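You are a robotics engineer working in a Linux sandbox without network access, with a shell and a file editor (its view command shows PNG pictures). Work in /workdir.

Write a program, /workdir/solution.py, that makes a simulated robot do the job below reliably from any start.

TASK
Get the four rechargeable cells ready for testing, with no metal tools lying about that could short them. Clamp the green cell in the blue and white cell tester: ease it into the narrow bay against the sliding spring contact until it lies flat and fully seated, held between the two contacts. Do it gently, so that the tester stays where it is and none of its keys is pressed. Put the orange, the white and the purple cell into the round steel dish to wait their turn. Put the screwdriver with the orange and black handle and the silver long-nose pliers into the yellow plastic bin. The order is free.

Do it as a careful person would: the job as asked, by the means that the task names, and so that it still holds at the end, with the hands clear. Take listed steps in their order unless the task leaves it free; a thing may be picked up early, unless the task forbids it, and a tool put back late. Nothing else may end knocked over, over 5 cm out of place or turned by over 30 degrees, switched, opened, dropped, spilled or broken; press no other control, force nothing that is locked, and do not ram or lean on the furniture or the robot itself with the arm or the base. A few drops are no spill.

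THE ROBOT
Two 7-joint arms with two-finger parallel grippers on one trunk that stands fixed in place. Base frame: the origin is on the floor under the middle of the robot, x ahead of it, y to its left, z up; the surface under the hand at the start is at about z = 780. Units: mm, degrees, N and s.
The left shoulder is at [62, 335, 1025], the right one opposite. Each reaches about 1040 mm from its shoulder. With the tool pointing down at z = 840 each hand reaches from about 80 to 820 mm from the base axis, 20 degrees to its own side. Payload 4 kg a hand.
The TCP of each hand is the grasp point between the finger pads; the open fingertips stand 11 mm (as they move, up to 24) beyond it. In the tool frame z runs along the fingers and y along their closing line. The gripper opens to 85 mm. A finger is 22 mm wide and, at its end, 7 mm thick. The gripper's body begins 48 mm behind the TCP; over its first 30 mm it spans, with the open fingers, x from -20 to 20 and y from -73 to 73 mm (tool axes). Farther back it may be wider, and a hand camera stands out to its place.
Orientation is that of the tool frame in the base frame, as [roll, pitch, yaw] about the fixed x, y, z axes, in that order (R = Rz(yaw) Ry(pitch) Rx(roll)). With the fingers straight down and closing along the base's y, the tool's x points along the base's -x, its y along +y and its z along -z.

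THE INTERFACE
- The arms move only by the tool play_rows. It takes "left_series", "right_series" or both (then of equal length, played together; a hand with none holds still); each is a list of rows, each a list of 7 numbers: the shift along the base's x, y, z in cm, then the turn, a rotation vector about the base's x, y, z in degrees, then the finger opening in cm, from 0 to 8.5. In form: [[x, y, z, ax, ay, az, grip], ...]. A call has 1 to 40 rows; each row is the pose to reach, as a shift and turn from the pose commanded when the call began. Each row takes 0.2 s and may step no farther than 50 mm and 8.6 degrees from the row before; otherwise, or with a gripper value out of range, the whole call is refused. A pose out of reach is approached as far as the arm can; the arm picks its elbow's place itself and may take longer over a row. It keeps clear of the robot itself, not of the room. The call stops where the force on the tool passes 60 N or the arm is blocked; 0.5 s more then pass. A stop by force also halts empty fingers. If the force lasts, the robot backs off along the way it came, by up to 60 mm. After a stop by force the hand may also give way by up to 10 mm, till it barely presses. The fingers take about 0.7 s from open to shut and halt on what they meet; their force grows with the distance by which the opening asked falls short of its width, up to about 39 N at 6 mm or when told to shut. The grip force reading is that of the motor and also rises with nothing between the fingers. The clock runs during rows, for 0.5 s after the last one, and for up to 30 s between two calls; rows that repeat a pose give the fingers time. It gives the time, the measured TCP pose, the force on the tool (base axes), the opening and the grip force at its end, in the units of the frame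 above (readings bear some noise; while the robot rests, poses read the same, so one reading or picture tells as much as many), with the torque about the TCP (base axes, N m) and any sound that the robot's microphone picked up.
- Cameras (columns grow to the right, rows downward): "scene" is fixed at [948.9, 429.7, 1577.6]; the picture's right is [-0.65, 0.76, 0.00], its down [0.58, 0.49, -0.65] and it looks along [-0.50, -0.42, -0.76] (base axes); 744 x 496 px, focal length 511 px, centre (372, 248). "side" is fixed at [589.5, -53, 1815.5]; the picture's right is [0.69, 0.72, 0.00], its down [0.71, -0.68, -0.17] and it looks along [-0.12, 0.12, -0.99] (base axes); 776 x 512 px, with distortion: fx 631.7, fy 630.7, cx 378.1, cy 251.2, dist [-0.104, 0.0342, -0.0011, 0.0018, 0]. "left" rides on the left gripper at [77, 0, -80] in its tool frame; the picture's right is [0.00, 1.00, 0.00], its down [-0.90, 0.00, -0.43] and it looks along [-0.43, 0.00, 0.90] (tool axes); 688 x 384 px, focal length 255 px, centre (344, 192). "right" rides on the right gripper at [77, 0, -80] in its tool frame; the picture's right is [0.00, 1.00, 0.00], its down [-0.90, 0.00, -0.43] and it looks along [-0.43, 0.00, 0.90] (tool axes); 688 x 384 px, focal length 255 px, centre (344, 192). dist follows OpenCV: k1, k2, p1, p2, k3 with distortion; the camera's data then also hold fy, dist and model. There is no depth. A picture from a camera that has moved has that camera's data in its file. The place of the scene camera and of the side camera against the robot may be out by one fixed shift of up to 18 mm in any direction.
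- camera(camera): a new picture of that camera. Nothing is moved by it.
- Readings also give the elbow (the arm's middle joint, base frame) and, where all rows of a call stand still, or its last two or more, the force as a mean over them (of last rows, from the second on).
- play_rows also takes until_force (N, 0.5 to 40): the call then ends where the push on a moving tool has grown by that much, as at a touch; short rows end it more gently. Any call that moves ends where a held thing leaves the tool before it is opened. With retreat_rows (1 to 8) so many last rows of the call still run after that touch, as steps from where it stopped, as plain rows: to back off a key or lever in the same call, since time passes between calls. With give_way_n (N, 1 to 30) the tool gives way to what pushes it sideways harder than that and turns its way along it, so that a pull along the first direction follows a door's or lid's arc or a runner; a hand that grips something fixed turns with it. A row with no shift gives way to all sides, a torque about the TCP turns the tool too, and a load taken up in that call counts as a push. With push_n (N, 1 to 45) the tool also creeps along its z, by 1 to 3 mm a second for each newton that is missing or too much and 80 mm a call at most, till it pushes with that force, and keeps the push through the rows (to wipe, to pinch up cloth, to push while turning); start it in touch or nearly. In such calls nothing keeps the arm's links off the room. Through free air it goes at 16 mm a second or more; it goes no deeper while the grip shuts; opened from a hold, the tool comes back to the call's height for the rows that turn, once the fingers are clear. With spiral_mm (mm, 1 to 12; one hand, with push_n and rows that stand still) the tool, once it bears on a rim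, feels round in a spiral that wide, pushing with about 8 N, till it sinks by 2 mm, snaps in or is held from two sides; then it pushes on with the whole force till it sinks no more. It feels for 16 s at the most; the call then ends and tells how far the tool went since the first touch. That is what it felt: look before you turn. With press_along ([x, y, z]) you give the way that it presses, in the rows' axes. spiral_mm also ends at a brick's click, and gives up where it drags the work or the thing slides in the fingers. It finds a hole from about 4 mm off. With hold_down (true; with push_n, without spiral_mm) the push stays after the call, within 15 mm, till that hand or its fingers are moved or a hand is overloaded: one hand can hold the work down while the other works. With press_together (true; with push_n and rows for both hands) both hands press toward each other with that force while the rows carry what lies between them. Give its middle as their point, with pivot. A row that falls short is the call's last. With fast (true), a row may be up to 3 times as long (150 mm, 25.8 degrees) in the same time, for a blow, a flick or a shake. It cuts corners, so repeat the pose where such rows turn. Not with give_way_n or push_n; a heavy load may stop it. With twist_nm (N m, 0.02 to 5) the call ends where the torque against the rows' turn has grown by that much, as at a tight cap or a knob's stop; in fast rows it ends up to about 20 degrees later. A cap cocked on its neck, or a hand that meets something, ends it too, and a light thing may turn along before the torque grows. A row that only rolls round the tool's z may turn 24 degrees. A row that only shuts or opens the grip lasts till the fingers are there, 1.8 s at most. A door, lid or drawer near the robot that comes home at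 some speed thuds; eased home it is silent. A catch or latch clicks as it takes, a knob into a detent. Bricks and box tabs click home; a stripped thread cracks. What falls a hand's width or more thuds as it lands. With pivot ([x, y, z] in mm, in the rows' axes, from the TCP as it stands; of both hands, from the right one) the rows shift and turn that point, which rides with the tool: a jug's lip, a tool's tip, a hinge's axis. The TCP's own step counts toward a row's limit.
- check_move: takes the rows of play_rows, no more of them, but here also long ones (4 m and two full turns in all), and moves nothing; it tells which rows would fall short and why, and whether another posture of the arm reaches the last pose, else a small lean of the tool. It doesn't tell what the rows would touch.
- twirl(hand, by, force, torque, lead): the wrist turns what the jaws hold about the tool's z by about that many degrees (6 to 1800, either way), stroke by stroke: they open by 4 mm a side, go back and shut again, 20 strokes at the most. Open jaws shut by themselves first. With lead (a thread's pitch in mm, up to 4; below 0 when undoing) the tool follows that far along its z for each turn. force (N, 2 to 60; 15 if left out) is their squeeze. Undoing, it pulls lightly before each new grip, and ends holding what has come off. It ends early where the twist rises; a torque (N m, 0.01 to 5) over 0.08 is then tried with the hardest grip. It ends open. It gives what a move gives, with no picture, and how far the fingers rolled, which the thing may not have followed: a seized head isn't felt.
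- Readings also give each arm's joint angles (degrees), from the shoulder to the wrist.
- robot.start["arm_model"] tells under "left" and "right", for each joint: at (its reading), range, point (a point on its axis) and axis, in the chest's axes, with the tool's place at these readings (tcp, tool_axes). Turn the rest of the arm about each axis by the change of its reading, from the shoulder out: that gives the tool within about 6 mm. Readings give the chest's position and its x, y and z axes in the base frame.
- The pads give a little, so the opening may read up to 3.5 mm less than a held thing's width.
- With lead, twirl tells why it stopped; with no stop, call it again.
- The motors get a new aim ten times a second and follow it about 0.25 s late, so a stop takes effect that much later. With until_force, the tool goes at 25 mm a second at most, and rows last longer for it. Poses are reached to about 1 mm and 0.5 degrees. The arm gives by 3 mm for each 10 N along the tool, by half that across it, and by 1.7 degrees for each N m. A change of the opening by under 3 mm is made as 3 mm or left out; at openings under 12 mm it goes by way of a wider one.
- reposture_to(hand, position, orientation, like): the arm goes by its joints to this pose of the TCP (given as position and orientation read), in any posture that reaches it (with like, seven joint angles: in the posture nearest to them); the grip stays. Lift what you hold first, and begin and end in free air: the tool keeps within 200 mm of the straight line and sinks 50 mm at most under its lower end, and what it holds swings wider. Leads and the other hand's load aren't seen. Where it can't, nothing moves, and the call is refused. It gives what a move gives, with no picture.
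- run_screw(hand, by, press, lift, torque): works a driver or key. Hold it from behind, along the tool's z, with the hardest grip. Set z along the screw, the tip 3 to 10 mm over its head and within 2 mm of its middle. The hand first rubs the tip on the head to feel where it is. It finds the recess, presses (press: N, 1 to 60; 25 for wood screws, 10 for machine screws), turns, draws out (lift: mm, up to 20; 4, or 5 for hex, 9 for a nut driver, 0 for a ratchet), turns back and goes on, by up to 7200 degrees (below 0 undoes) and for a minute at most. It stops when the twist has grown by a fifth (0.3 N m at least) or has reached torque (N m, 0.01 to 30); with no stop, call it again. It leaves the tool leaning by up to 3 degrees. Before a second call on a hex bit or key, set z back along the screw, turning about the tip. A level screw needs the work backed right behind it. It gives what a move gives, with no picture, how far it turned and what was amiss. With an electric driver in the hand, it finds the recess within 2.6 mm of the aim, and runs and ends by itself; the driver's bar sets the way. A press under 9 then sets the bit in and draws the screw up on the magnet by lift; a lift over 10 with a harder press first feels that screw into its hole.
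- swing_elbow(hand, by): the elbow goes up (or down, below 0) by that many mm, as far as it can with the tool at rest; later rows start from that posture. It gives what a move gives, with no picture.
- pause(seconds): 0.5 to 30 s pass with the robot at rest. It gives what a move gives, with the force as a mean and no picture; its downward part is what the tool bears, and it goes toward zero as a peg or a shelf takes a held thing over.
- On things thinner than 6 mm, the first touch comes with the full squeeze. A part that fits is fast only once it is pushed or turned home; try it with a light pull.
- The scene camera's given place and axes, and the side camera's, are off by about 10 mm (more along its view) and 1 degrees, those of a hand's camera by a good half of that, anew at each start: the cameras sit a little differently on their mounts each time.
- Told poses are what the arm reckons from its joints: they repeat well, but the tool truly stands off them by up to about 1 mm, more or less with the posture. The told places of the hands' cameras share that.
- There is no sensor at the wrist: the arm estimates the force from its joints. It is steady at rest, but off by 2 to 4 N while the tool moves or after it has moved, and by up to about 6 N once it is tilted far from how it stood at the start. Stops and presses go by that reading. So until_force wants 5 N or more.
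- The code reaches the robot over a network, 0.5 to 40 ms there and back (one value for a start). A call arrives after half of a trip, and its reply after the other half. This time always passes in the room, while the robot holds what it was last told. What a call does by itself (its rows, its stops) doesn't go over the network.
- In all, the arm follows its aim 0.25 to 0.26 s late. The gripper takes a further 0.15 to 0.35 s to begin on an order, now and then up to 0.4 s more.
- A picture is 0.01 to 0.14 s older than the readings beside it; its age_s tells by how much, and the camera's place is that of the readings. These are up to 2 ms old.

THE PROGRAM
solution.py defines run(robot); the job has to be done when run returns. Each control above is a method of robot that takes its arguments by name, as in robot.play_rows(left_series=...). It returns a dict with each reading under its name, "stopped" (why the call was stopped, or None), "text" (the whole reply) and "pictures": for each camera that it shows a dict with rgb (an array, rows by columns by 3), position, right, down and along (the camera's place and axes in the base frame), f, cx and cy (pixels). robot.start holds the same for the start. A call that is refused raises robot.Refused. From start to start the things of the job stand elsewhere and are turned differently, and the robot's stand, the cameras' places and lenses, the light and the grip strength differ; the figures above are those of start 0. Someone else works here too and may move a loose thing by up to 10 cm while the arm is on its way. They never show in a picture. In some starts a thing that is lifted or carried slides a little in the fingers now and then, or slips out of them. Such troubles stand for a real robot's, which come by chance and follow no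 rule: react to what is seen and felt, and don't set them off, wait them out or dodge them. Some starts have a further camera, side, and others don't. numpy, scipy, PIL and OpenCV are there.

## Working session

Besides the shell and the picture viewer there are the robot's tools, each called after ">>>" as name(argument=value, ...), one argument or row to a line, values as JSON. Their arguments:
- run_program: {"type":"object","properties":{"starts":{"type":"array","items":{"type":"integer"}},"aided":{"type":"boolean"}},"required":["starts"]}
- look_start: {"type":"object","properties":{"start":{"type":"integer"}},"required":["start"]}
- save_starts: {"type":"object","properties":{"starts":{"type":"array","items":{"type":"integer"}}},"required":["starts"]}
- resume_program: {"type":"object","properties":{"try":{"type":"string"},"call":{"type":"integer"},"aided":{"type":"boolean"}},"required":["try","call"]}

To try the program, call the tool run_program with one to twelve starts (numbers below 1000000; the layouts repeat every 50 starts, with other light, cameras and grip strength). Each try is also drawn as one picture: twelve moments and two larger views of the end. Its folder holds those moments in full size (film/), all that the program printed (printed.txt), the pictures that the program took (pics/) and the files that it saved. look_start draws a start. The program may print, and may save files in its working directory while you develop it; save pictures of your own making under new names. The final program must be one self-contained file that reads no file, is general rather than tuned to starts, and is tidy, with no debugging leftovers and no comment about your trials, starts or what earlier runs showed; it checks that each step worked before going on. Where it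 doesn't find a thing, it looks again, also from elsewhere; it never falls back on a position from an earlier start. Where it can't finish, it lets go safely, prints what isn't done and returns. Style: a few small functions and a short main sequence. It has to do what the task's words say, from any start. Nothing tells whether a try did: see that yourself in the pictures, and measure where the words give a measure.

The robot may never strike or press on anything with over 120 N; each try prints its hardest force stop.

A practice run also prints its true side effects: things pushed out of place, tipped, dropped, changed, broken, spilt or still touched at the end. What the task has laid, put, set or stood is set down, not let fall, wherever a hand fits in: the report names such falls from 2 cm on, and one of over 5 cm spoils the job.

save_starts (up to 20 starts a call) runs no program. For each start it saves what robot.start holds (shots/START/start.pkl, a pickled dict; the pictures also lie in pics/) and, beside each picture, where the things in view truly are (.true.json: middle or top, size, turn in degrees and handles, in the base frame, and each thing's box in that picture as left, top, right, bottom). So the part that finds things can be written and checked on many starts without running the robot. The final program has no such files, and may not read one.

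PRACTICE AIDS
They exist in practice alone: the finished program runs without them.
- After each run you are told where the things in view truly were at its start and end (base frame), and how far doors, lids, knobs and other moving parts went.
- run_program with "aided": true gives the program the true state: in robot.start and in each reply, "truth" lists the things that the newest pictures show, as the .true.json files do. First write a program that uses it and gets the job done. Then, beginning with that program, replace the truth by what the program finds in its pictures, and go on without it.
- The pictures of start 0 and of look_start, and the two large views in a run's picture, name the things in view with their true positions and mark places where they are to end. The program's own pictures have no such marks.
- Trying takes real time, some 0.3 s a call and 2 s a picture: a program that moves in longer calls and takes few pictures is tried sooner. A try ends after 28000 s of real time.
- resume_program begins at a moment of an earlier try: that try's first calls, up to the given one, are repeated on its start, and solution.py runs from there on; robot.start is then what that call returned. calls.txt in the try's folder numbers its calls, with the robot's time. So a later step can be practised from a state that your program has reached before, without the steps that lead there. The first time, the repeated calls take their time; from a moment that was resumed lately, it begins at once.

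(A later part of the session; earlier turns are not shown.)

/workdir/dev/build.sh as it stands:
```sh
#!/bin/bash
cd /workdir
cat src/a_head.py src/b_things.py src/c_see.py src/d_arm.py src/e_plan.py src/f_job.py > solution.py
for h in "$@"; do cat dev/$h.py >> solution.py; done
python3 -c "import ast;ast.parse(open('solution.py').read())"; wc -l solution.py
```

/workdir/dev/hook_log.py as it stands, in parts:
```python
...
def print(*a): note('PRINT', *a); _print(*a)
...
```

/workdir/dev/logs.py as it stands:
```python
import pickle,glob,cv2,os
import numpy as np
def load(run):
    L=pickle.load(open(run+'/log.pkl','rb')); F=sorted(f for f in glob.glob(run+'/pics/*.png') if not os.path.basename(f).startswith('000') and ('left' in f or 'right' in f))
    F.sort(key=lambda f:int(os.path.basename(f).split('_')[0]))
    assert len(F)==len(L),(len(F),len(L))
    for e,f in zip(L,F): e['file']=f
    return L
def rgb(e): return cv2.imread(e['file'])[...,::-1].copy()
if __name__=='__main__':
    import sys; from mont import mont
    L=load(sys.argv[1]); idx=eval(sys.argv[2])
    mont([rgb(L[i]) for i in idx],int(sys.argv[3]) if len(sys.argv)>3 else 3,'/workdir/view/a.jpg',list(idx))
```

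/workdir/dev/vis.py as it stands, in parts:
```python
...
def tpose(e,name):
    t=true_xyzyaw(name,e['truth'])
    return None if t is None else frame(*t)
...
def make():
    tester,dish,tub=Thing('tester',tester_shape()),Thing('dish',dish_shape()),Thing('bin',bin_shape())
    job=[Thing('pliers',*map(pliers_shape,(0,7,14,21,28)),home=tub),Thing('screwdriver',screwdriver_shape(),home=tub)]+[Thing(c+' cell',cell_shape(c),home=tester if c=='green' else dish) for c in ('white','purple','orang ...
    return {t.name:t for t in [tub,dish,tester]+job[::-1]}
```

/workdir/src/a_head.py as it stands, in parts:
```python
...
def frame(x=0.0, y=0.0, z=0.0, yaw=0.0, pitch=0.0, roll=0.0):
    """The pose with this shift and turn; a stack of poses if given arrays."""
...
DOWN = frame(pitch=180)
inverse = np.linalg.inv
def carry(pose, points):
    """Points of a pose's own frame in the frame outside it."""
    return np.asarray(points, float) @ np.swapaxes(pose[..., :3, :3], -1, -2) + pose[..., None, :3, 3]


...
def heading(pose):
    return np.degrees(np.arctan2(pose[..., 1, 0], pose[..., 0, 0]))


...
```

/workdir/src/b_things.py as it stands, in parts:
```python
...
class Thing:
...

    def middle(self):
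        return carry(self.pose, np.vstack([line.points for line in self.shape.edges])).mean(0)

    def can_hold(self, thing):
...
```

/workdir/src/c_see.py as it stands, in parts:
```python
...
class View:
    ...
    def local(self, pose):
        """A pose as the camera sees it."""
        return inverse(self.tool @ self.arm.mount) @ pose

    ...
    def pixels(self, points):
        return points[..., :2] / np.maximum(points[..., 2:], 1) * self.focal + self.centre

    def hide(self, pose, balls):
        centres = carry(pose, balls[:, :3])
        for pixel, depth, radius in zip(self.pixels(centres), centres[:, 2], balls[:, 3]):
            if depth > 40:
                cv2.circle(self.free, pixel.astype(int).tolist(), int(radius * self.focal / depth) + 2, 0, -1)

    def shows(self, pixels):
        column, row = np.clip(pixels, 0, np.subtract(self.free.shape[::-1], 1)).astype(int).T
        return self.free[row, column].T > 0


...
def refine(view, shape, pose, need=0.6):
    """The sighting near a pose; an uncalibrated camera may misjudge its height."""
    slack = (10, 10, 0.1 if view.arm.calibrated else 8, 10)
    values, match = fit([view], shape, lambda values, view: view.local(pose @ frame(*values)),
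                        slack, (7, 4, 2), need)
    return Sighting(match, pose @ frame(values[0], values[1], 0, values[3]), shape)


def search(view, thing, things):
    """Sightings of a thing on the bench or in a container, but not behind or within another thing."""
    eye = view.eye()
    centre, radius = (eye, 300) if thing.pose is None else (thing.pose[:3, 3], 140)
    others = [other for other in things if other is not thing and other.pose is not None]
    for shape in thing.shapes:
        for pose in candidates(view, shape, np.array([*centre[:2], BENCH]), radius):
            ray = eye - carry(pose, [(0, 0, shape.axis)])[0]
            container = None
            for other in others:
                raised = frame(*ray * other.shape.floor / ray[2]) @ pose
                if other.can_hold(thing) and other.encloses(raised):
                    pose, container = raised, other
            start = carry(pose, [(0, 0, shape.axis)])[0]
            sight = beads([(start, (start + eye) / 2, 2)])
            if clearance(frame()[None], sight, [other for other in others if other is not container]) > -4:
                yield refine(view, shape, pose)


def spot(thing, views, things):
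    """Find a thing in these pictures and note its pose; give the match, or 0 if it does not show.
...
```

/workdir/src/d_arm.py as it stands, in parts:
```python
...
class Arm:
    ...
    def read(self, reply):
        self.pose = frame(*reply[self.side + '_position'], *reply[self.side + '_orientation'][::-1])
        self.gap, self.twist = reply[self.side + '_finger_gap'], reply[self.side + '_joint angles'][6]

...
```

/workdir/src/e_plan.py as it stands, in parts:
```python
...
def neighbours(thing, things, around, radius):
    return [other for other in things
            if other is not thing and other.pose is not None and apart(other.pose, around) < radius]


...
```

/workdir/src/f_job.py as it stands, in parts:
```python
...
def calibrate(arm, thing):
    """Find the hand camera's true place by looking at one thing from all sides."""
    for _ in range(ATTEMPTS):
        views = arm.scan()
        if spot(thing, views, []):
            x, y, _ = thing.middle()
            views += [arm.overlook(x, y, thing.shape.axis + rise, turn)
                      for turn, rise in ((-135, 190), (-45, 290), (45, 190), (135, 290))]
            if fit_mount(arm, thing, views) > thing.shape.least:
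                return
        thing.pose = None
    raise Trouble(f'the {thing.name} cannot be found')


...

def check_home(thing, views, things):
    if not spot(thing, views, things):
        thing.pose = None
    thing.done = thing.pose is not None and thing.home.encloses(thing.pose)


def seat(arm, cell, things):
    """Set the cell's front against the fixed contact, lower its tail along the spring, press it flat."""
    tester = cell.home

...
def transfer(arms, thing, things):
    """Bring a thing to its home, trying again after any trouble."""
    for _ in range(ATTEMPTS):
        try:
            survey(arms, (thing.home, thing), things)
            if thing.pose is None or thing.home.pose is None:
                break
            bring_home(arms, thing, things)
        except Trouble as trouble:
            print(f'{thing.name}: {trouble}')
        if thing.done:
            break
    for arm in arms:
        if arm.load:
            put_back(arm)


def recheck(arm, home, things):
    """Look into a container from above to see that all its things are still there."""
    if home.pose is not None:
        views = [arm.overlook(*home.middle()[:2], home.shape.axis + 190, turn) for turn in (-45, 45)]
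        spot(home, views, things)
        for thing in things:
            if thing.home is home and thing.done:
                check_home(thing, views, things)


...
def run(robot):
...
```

View /workdir/view/a.jpg

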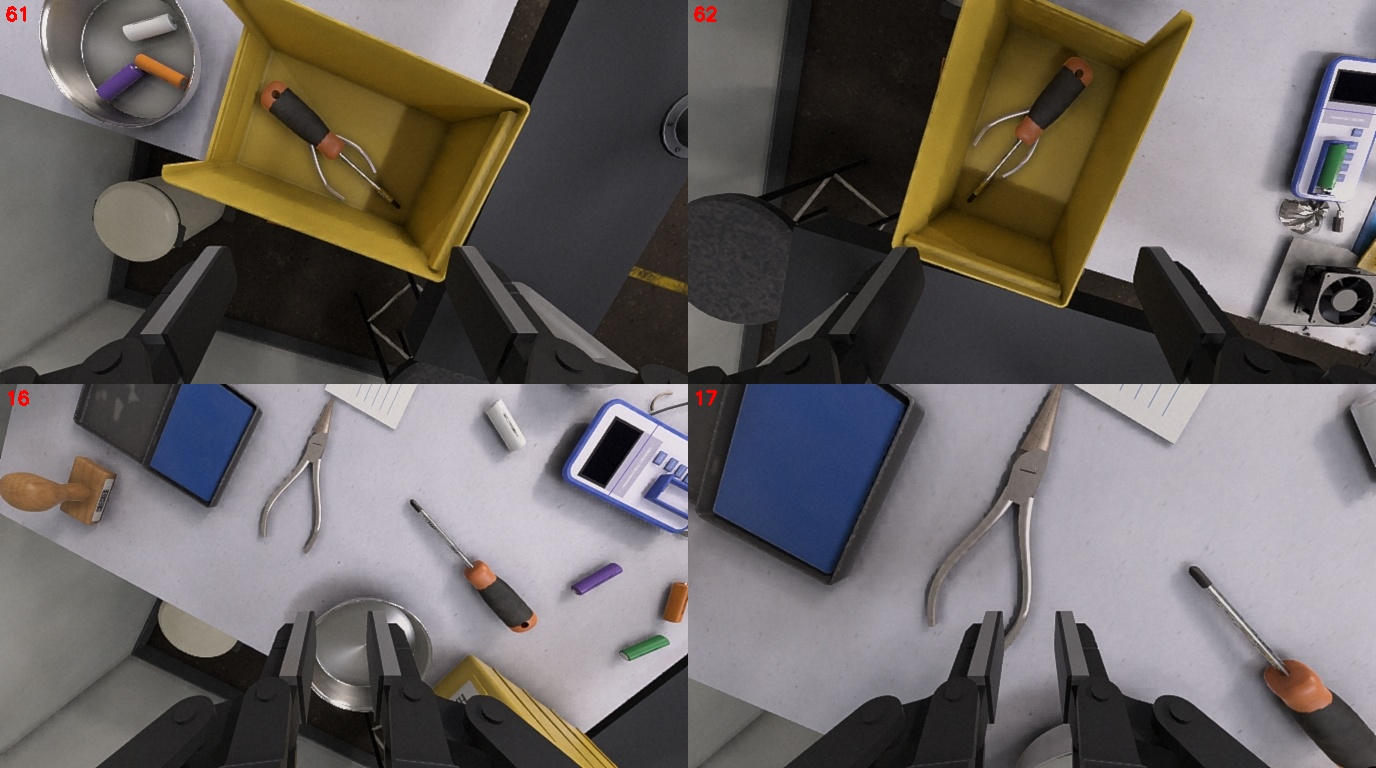

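```bash
cd /workdir; python3 - <<'E'
def sub(p,a,b,n=1):
    s=open(p).read(); assert s.count(a)>=1,(p,a); open(p,'w').write(s.replace(a,b))
sub('src/b_things.py','''    def middle(self):
        return carry(self.pose, np.vstack([line.points for line in self.shape.edges])).mean(0)
''','''    def outline(self):
        return carry(self.pose, np.vstack([line.points for line in self.shape.edges]))
''')
sub('src/f_job.py','thing.middle()','thing.outline().mean(0)')
sub('src/f_job.py','home.middle()[:2]','home.outline().mean(0)[:2]')
sub('src/c_see.py','''    """Sightings of a thing on the bench or in a container, but not behind or within another thing."""
    eye = view.eye()
''','''    """Sightings of a thing on the bench or in a container, but not behind or within another thing.

    A thing whose last place is out of sight is taken to be there still.
    """
    if thing.pose is not None and view.shows(view.pixels(carry(view.local(frame()), thing.outline()))).mean() < 0.3:
        return
    eye = view.eye()
''')
sub('src/f_job.py','''def check_home(thing, views, things):
    if not spot(thing, views, things):
        thing.pose = None
''','''def check_home(thing, views, things):
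    """See whether a thing lies in its home, where the others may partly cover it."""
    if not spot(thing, views, things):
        for view, other in product(views, neighbours(thing, things, thing.home.pose, 115)):
            if other.home is thing.home:
                view.hide(view.local(other.pose), other.shape.body)
        if not spot(thing, views, things):
            thing.pose = None
''')
E
cat > dev/rech.py <<'E'
import sys
from ds import *
from multiprocessing import Pool
def work(run):
    L=load(run); idx=[i for i,e in enumerate(L) if 'recheck' in e['tag']][:4]; out=run.split('/')[-1]
    if len(idx)<4 or 'known' not in L[0]: return out
    for pair,names in ((idx[:2],('screwdriver','pliers')),(idx[2:],('orange cell','purple cell','white cell'))):
        T=make(); things=list(T.values()); e=L[pair[0]]
        for n,t in T.items(): t.pose=e['known'].get(n)
        vs=[]
        for i in pair:
            arm=NS(mount=L[i]['mount'],calibrated=True); vs.append(view(L[i],arm))
        for n in names:
            t=T[n]; old=t.pose
            if old is None: continue
            if n=='pliers': t.shape=max(t.shapes,key=lambda s:refine(vs[0],s,old,0.3).match)
            m=spot(t,vs,things); out+=f' {n[:3]} {m:.2f}'
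            if n=='pliers':
                t.pose=old
                for v in vs: v.hide(v.local(T['screwdriver'].pose),T['screwdriver'].shape.body)
                m=spot(t,vs,things); out+=f'/{m:.2f}'
                t.pose=frame(yaw=0)@T['bin'].pose@frame(z=3.5,yaw=180)@inverse(T['bin'].pose@frame(z=3.5))@old
                out+=f' (null {max(refine(v,t.shape,t.pose,0.3).match for v in vs):.2f})'
    return out
if __name__=='__main__':
    with Pool(2) as p:
        for o in p.imap(work,sorted(r for q in sys.argv[1].split('|') for r in glob.glob('/workdir/runs/'+q))): print(o,flush=True)
E
cd dev; OMP_NUM_THREADS=1 python3 rech.py '02[1346]_*'
```

```text
021_start19 scr 0.77 pli 0.58/0.80 (null 0.17) ora 0.97 pur 0.95 whi 0.85
021_start20 scr 0.89 pli 0.90/0.90 (null 0.02) ora 0.97 pur 0.98 whi 0.98
021_start21 scr 0.88 pli 0.60/0.93 (null 0.23) ora 0.98 pur 0.97 whi 0.95
021_start22 scr 0.90 pli 0.84/0.84 (null 0.03) ora 0.98 pur 0.98 whi 0.90
021_start23 scr 0.90 pli 0.79/0.79 (null 0.10) ora 0.99 pur 0.99 whi 0.98
021_start24 scr 0.79 pli 0.52/0.85 (null 0.13) ora 0.98 pur 0.97 whi 0.97
021_start25 scr 0.82 pli 0.92/0.92 (null 0.11) ora 0.98 pur 0.97 whi 0.90
021_start26 scr 0.88 pli 0.85/0.88 (null 0.30) ora 0.99 pur 0.99 whi 0.88
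023_start27 scr 0.86 pli 0.75/0.91 (null 0.16) ora 0.98 pur 0.97 whi 0.97
023_start28 scr 0.76 pli 0.63/0.73 (null 0.21) ora 0.97 pur 0.98 whi 0.96
023_start29 scr 0.76 pli 0.62/0.86 (null 0.13) ora 0.98 pur 0.99 whi 0.78
023_start30 scr 0.78 pli 0.70/0.73 (null 0.14) ora 0.98 pur 0.98 whi 0.92
023_start31 scr 0.82 pli 0.74/0.74 (null 0.12) ora 0.97 pur 0.98 whi 0.00
023_start32 scr 0.79 pli 0.82/0.92 (null 0.24) ora 0.98 pur 0.98 whi 0.94
023_start33 scr 0.87 pli 0.55/0.88 (null 0.23) ora 0.96 pur 0.98 whi 0.89
023_start34 scr 0.86 pli 0.62/0.74 (null 0.24) ora 0.97 pur 0.98 whi 0.95
024_start50 scr 0.84 pli 0.78/0.86 (null 0.21) ora 0.97 pur 0.99 whi 0.95
024_start51 scr 0.88 pli 0.74/0.80 (null 0.31) ora 0.99 pur 0.99 whi 0.94
024_start52 scr 0.88 pli 0.87/0.91 (null 0.30) ora 0.98 pur 0.98 whi 0.95
024_start53 scr 0.85 pli 0.78/0.91 (null 0.04) ora 0.98 pur 0.99 whi 0.89
024_start54 scr 0.90 pli 0.91/0.91 (null 0.05) ora 0.98 pur 0.99 whi 0.96
024_start55 scr 0.78 pli 0.62/0.91 (null 0.22) ora 0.98 pur 0.98 whi 0.94
024_start78 scr 0.77 pli 0.63/0.73 (null 0.20) ora 0.98 pur 0.98 whi 0.84
024_start81 scr 0.83 pli 0.80/0.80 (null 0.02) ora 0.98 pur 0.98 whi 0.97
026_start50 scr 0.84 pli 0.83/0.83 (null 0.12) ora 0.98 pur 0.99 whi 0.97
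026_start56 scr 0.64 pli 0.55/0.93 (null 0.18) ora 0.97 pur 0.96 whi 0.85
026_start57 scr 0.81 pli 0.53/0.87 (null 0.02) ora 0.99 pur 0.97 whi 0.95
026_start58 scr 0.82 pli 0.88/0.88 (null 0.22) ora 0.98 pur 0.99 whi 0.91
026_start59 scr 0.79 pli 0.70/0.94 (null 0.09) ora 0.97 pur 0.95 whi 0.98
026_start60 scr 0.81 pli 0.00/0.88 (null 0.16) ora 0.97 pur 0.98 whi 0.96
026_start61 scr 0.88 pli 0.64/0.87 (null 0.14) ora 0.98 pur 0.98 whi 0.96
026_start81 scr 0.82 pli 0.89/0.89 (null 0.01) ora 0.97 pur 0.98 whi 0.95
```

```bash
cd /workdir; cat > dev/tmove.py <<'E'
import sys
from vis import *
for run in sorted(r for q in sys.argv[1].split('|') for r in glob.glob('/workdir/runs/'+q)):
    L=pickle.load(open(run+'/log.pkl','rb'))
    a=[i for i,e in enumerate(L) if 'seat/approach' in e['tag']]; b=[i for i,e in enumerate(L) if 'check_seat' in e['tag']]
    if not a or not b: continue
    A,B=L[b[0]]['known']['tester'],L[min(b[1]+1,len(L)-1)]['known']['tester']; d=inverse(A)@B
    TA,TB=tpose(L[a[-1]],'tester'),tpose(L[b[-1]],'tester'); t=inverse(TA)@TB if TA is not None and TB is not None else np.eye(4)
    g=L[b[0]]['grasp'][1]; e=Rotation.from_matrix((g@DOWN)[:3,:3]).as_euler('xyz',degrees=True)
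    c=inverse(B)@L[min(b[1]+1,len(L)-1)]['known']['green cell']
    tc=tpose(L[a[-1]],'green cell'); tg=inverse(tc)@L[a[-1]]['tool']
    print(run.split('/')[-1],'seen',np.round([d[0,3],d[1,3],heading(d)],1),'true',np.round([t[0,3],t[1,3],heading(t)],1),'grasp',np.round(g[:3,3],1),np.round(e),'cell',np.round(c[:2,3],1))
E
cd dev; python3 tmove.py '02[1346]_*'; sed -n '/def seat/,/def check_seat/p' ../src/f_job.py | head -5; cat hook_exp2.py
```

```text
021_start19 seen [ 1.7 -0.  -0.4] true [ 2.  -0.4 -0. ] grasp [-0.2 -0.  27.1] [-0.  0.  0.] cell [1.3 0.2]
021_start20 seen [ 0.4  0.6 -0.1] true [ 0.  0. -0.] grasp [-0.3  0.  27.5] [-0. -0. -0.] cell [ 1.3 -0.2]
021_start21 seen [ 0.4 -0.4  0.3] true [ 0.  0. -0.] grasp [ 2.2  4.6 28.4] [-12.   4.  -1.] cell [-0.3  0.1]
021_start22 seen [ 0.3 -0.4 -0. ] true [-0.2 -1.  -0. ] grasp [-0.3 -0.  27.6] [-0.  0.  0.] cell [ 1.2 -0.3]
021_start23 seen [-0.6 -2.   0.9] true [-0.6 -2.9  1. ] grasp [ 1.5  0.  26.8] [-0.  4. -0.] cell [-0.3 -0.7]
021_start24 seen [ 1.3  0.7 -0.2] true [ 1.  -0.2 -0. ] grasp [-0.6 -0.  26.6] [ 0. -1.  0.] cell [ 1.7 -0.3]
021_start25 seen [ 1.3 -0.4 -0.3] true [ 0.  0. -0.] grasp [-2.6  0.  25.9] [  0.   3. 180.] cell [-0.9  0.2]
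021_start26 seen [ 1.2 -0.8 -0.1] true [ 1.  -0.2 -0. ] grasp [-2.4  0.  25.9] [  0.   3. 180.] cell [-0.7  0.7]
023_start27 seen [-0.9 -0.  -0.1] true [-0.2 -1.  -0. ] grasp [-1.1  0.  26.5] [  0.  -1. 180.] cell [ 1.3 -0.6]
023_start28 seen [ 2.4  0.1 -0.2] true [ 2.2  0.6 -0. ] grasp [ 1.  -0.  30.1] [  0.   3. 180.] cell [ 1.1 -0.5]
023_start29 seen [-1.8 -1.8  1.1] true [-2.6 -2.5  1. ] grasp [ 2.8 -0.  25.7] [ 0.  2. -0.] cell [ 0.7 -0.5]
023_start30 seen [ 1.5 -1.4  0.2] true [ 1.8 -1.4 -0. ] grasp [ 3.2 -0.  26.7] [  0.  -9. 180.] cell [1.7 0.5]
023_start31 seen [2.2 1.  0.1] true [ 1.2  0.8 -0. ] grasp [ 2.   0.  28.8] [0. 6. 0.] cell [-0.6 -0.8]
023_start32 seen [ 1.1 -0.6  0. ] true [ 1.  -0.2 -0. ] grasp [-1.7  0.  27.7] [  0.   6. 180.] cell [-0.4  0.2]
023_start33 seen [1.1 0.3 0.1] true [ 1.2  0.8 -0. ] grasp [-1.8 -1.9 28.2] [ -5.   5. 180.] cell [-0.4 -0.1]
023_start34 seen [ 1.2  1.9 -0.7] true [-0.6  2.2 -1. ] grasp [-4.4 -0.  27.4] [  0.  11. 180.] cell [-0.8  0.1]
024_start50 seen [ 0.6  1.2 -0.6] true [ 0.2  1.  -1. ] grasp [ 1.3 -0.  27.5] [ 0.  3. -0.] cell [-0.3 -0.4]
024_start51 seen [-0.8 -1.4  0.2] true [-1.4 -1.8 -0. ] grasp [ 0.9  2.4 26.4] [-7. -1.  0.] cell [1.2 0.8]
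024_start52 seen [ 1.3 -0.6  0. ] true [ 1.  -0.2 -0. ] grasp [-1.3 -2.6 28. ] [ -7.   4. 180.] cell [-0.4 -0.3]
024_start53 seen [-1.1 -0.7  0.1] true [-1.   0.2 -0. ] grasp [ 0.3  0.  26.9] [-0. -1.  0.] cell [1.1 0.7]
024_start54 seen [1.2 0.4 0.4] true [ 1.2  0.8 -0. ] grasp [-0.1  0.  28.4] [  0.   4. 180.] cell [-0.5 -0.5]
024_start55 seen [ 0.9 -0.  -0.2] true [ 1.  -0.2 -0. ] grasp [ 0.9 -0.  27.6] [  0.   0. 180.] cell [ 1.3 -0. ]
024_start78 seen [-0.1 -1.3  0.5] true [-0.2 -1.  -0. ] grasp [-0.4 -0.  27.2] [ 0. -1.  0.] cell [0.9 0.4]
024_start81 seen [ 0.2 -0.5 -0. ] true [-0.  0. -0.] grasp [-0.7 -0.  27.7] [-0. -0.  0.] cell [ 0.9 -0.4]
026_start50 seen [ 0.3 -1.5  0.3] true [-0.4 -2.  -0. ] grasp [ 1.2  0.  26.4] [0. 3. 0.] cell [-0.8  0. ]
026_start56 seen [ 1.1 -2.3  0.7] true [ 0.6 -2.2  1. ] grasp [ 4.1  0.  28.5] [-0. 13.  0.] cell [1.3 0.8]
026_start57 seen [ 0.2 -0.2  0.1] true [ 0.  0. -0.] grasp [-0.8 -0.  27.2] [  0.   3. 180.] cell [ 0.8 -0.3]
026_start58 seen [ 1.5 -0.4 -0.2] true [ 1.  -0.2 -0. ] grasp [ 0.5  0.  26.9] [-0.  5.  0.] cell [-1.5 -0.2]
026_start59 seen [-0.3 -0.1  0.1] true [-1.   0.2 -0. ] grasp [ 0.4 -0.  25.9] [ 0. -2. -0.] cell [ 1.3 -0.4]
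026_start60 seen [ 0.4 -0.3  0.1] true [-1.   0.2 -0. ] grasp [ 0.1 -0.  26.5] [ 0. -2. -0.] cell [-0.6  0.1]
026_start61 seen [0.  0.1 0.2] true [-1.   0.2 -0. ] grasp [-2.8  0.  27.2] [  0.   4. 180.] cell [-0.7 -0.5]
026_start81 seen [ 0.6 -0.1 -0.2] true [ 0. -0. -0.] grasp [-0.6  0.  27. ] [-0.  0. -0.] cell [ 0.8 -0.1]
def seat(arm, cell, things):
    """Set the cell's front against the fixed contact, lower its tail along the spring, press it flat."""
    tester = cell.home

    def target(along, height, tilt):

# ======== seating experiment
def run(robot):
    robot = _Robot(robot)
    left, right = arms = Arm(robot, 'left'), Arm(robot, 'right')
    left.other, right.other = right, left
    tester = Thing('tester', tester_shape()); cell = Thing('green cell', cell_shape('green'), home=tester); arm = right
    def tr(n): return _TRUTH.get(n)
    def cellpose():
        t = tr('green rechargeable cell'); c = t['centre']; return frame(c[0], c[1], c[2] - 7, t['yaw'] + 90 + 180 * (t['tilt'] > 90))
    def goto(p, **k):
        if abs((heading(arm.aim @ DOWN) - heading(p @ DOWN) + 180) % 360 - 180) > 100: arm.travel(arm.above(p))
        arm.move(p, **k)
    def near(P, bite):
        ts = [frame(0, 0, 7, y) @ DOWN @ frame(z=bite - fingertip(14)) for y in (0, 180)]
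        return min(ts, key=lambda t: abs((heading(P @ t @ DOWN) - 191 + 180) % 360 - 180))
    try:
        calibrate(right, tester)
        arm.travel(frame(330, -100, 990, 191) @ DOWN); robot.camera(camera='scene')
        T0 = tester.pose; SPOT = T0 @ frame(75, 95, 0); flipped = 0
        for method, off, pol, *rest in TRIALS:
            P = cellpose(); inbay = P[2, 3] > 790; t = near(P, (1.3 if P[2, 3] < 800 else 3) if inbay else 4)
            goto(arm.above(P @ t, 45), grip=28, settle=2); arm.lower(P @ t); arm.set_grip(0); arm.move(arm.above(arm.aim, 45), step=15)
            if arm.gap < 10: _print('lost'); arm.set_grip(30); robot.camera(camera='scene'); continue
            Pn = P @ frame(yaw=0 if t[0, 0] < 0 else 180); now = 0 if abs((heading(P) - heading(arm.aim @ DOWN)) % 360 - 180) < 90 else 1
            t0 = frame(0, 0, 7, 180) @ DOWN @ frame(z=(1.3 if inbay else 4) - fingertip(14))
            S = SPOT @ frame(yaw=0 if now == pol else 90); goto(arm.above(S @ t0, 70)); arm.move(frame(z=1) @ S @ t0, step=15); arm.set_grip(26); arm.move(arm.above(arm.aim, 45), step=15)
            S = SPOT @ frame(yaw=0 if now == pol else -90); t = frame(0, 0, 7, 180) @ DOWN @ frame(z=4 - fingertip(14))
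            arm.travel(arm.above(S @ t)); arm.set_grip(30); arm.move(arm.above(S @ t, 50)); cell.pose = S; spot(cell, [arm.look()], []); S = cell.pose; t = near(S, 4)
            arm.move(arm.above(S @ t, 15)); arm.lower(S @ t); arm.set_grip(0); arm.load, arm.grasp = cell, Grasp(0, t, 14); arm.move(arm.above(arm.aim, 70), step=15)
            def target(along, height, tilt):
                tool = arm.grasp.tool
                return (frame(along, 0, 18 + height, pitch=tilt) @ frame(yaw=0 if tool[0, 0] > 0 else 180) @ frame(z=-7) @ tool)
            way = [(a + off, h + rest[0], p + rest[1]) for a, h, p in METHODS[method]]
            arm.travel(arm.above(tester.pose @ target(*way[0]))); arm.move(arm.above(tester.pose @ target(*way[0]), 40)); v = arm.look(); spot(tester, [v], []); Tb = tester.pose; g = (inverse(t) @ arm.grasp.tool)[0, 3]
            arm.move(tester.pose @ target(way[0][0], 40, way[0][2])); arm.lower(tester.pose @ target(*way[0])); F = []
            for w in way[1:]: arm.move(tester.pose @ target(*w), step=0.8); F.append(round(arm.reply['right_force'][2]))
            arm.release(); arm.move(arm.above(arm.aim, 25), step=10); robot.camera(camera='right'); c1 = tr('green rechargeable cell')
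            press(arm, cell); v = arm.look(); spot(tester, [v], []); c = tr('green rechargeable cell'); s = tr('tester spring contact'); d = inverse(Tb) @ tester.pose
            _print(method, 'off', off, rest, 'pol', pol, 'OK  ' if c['centre'][2] < 806.5 else 'FAIL', 'before', c1['centre'][2], c1['tilt'], 'after', c['centre'][2], c['tilt'], c['yaw'], 'spring', s and s['now'], 'F', F, 'tester', np.round(d[:2, 3], 1), round(float(heading(d)), 1), 'gauge', round(g, 1))
    except Exception: _print(_tb.format_exc())
    open('log.txt', 'w').write('\n'.join(_OUT) + '\n')
METHODS = {'B': [(-2, 14, 13), (3.5, 14, 13), (4.5, 11, 9), (5, 9.7, 3), (0.5, 9.7, 3)],
           'C': [(-2, 14, 13), (2.5, 14, 13), (5, 11, 9), (5.5, 9.7, 3), (0.5, 9.7, 3)]}
TRIALS = [(m, o, 0, dz, dp) for m in 'BC' for o, dz, dp in ((0, 0, 0), (-1.5, 0, 0), (1.5, 0, 0), (-3, 0, 0), (0, 0, -3), (0, 0, 3), (0, 1.5, 0), (0, -1, 0), (-1.5, 1, -2), (1.5, 1, -2))]
TRIALS += [(m, o, 1, 0, 0) for m in 'BC' for o in (-2, 0, 2)]
```

```bash
cd /workdir; python3 - <<'E'
def sub(p,a,b,n=1):
    s=open(p).read(); assert s.count(a)>=1,(p,a); open(p,'w').write(s.replace(a,b))
sub('src/f_job.py',"""    except Trouble as trouble:
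        print(f'Stopped""","""    except (Trouble, robot.Refused) as trouble:
        print(f'Stopped""")
E
dev/build.sh tr hook_log
```

```text
1088 solution.py
```

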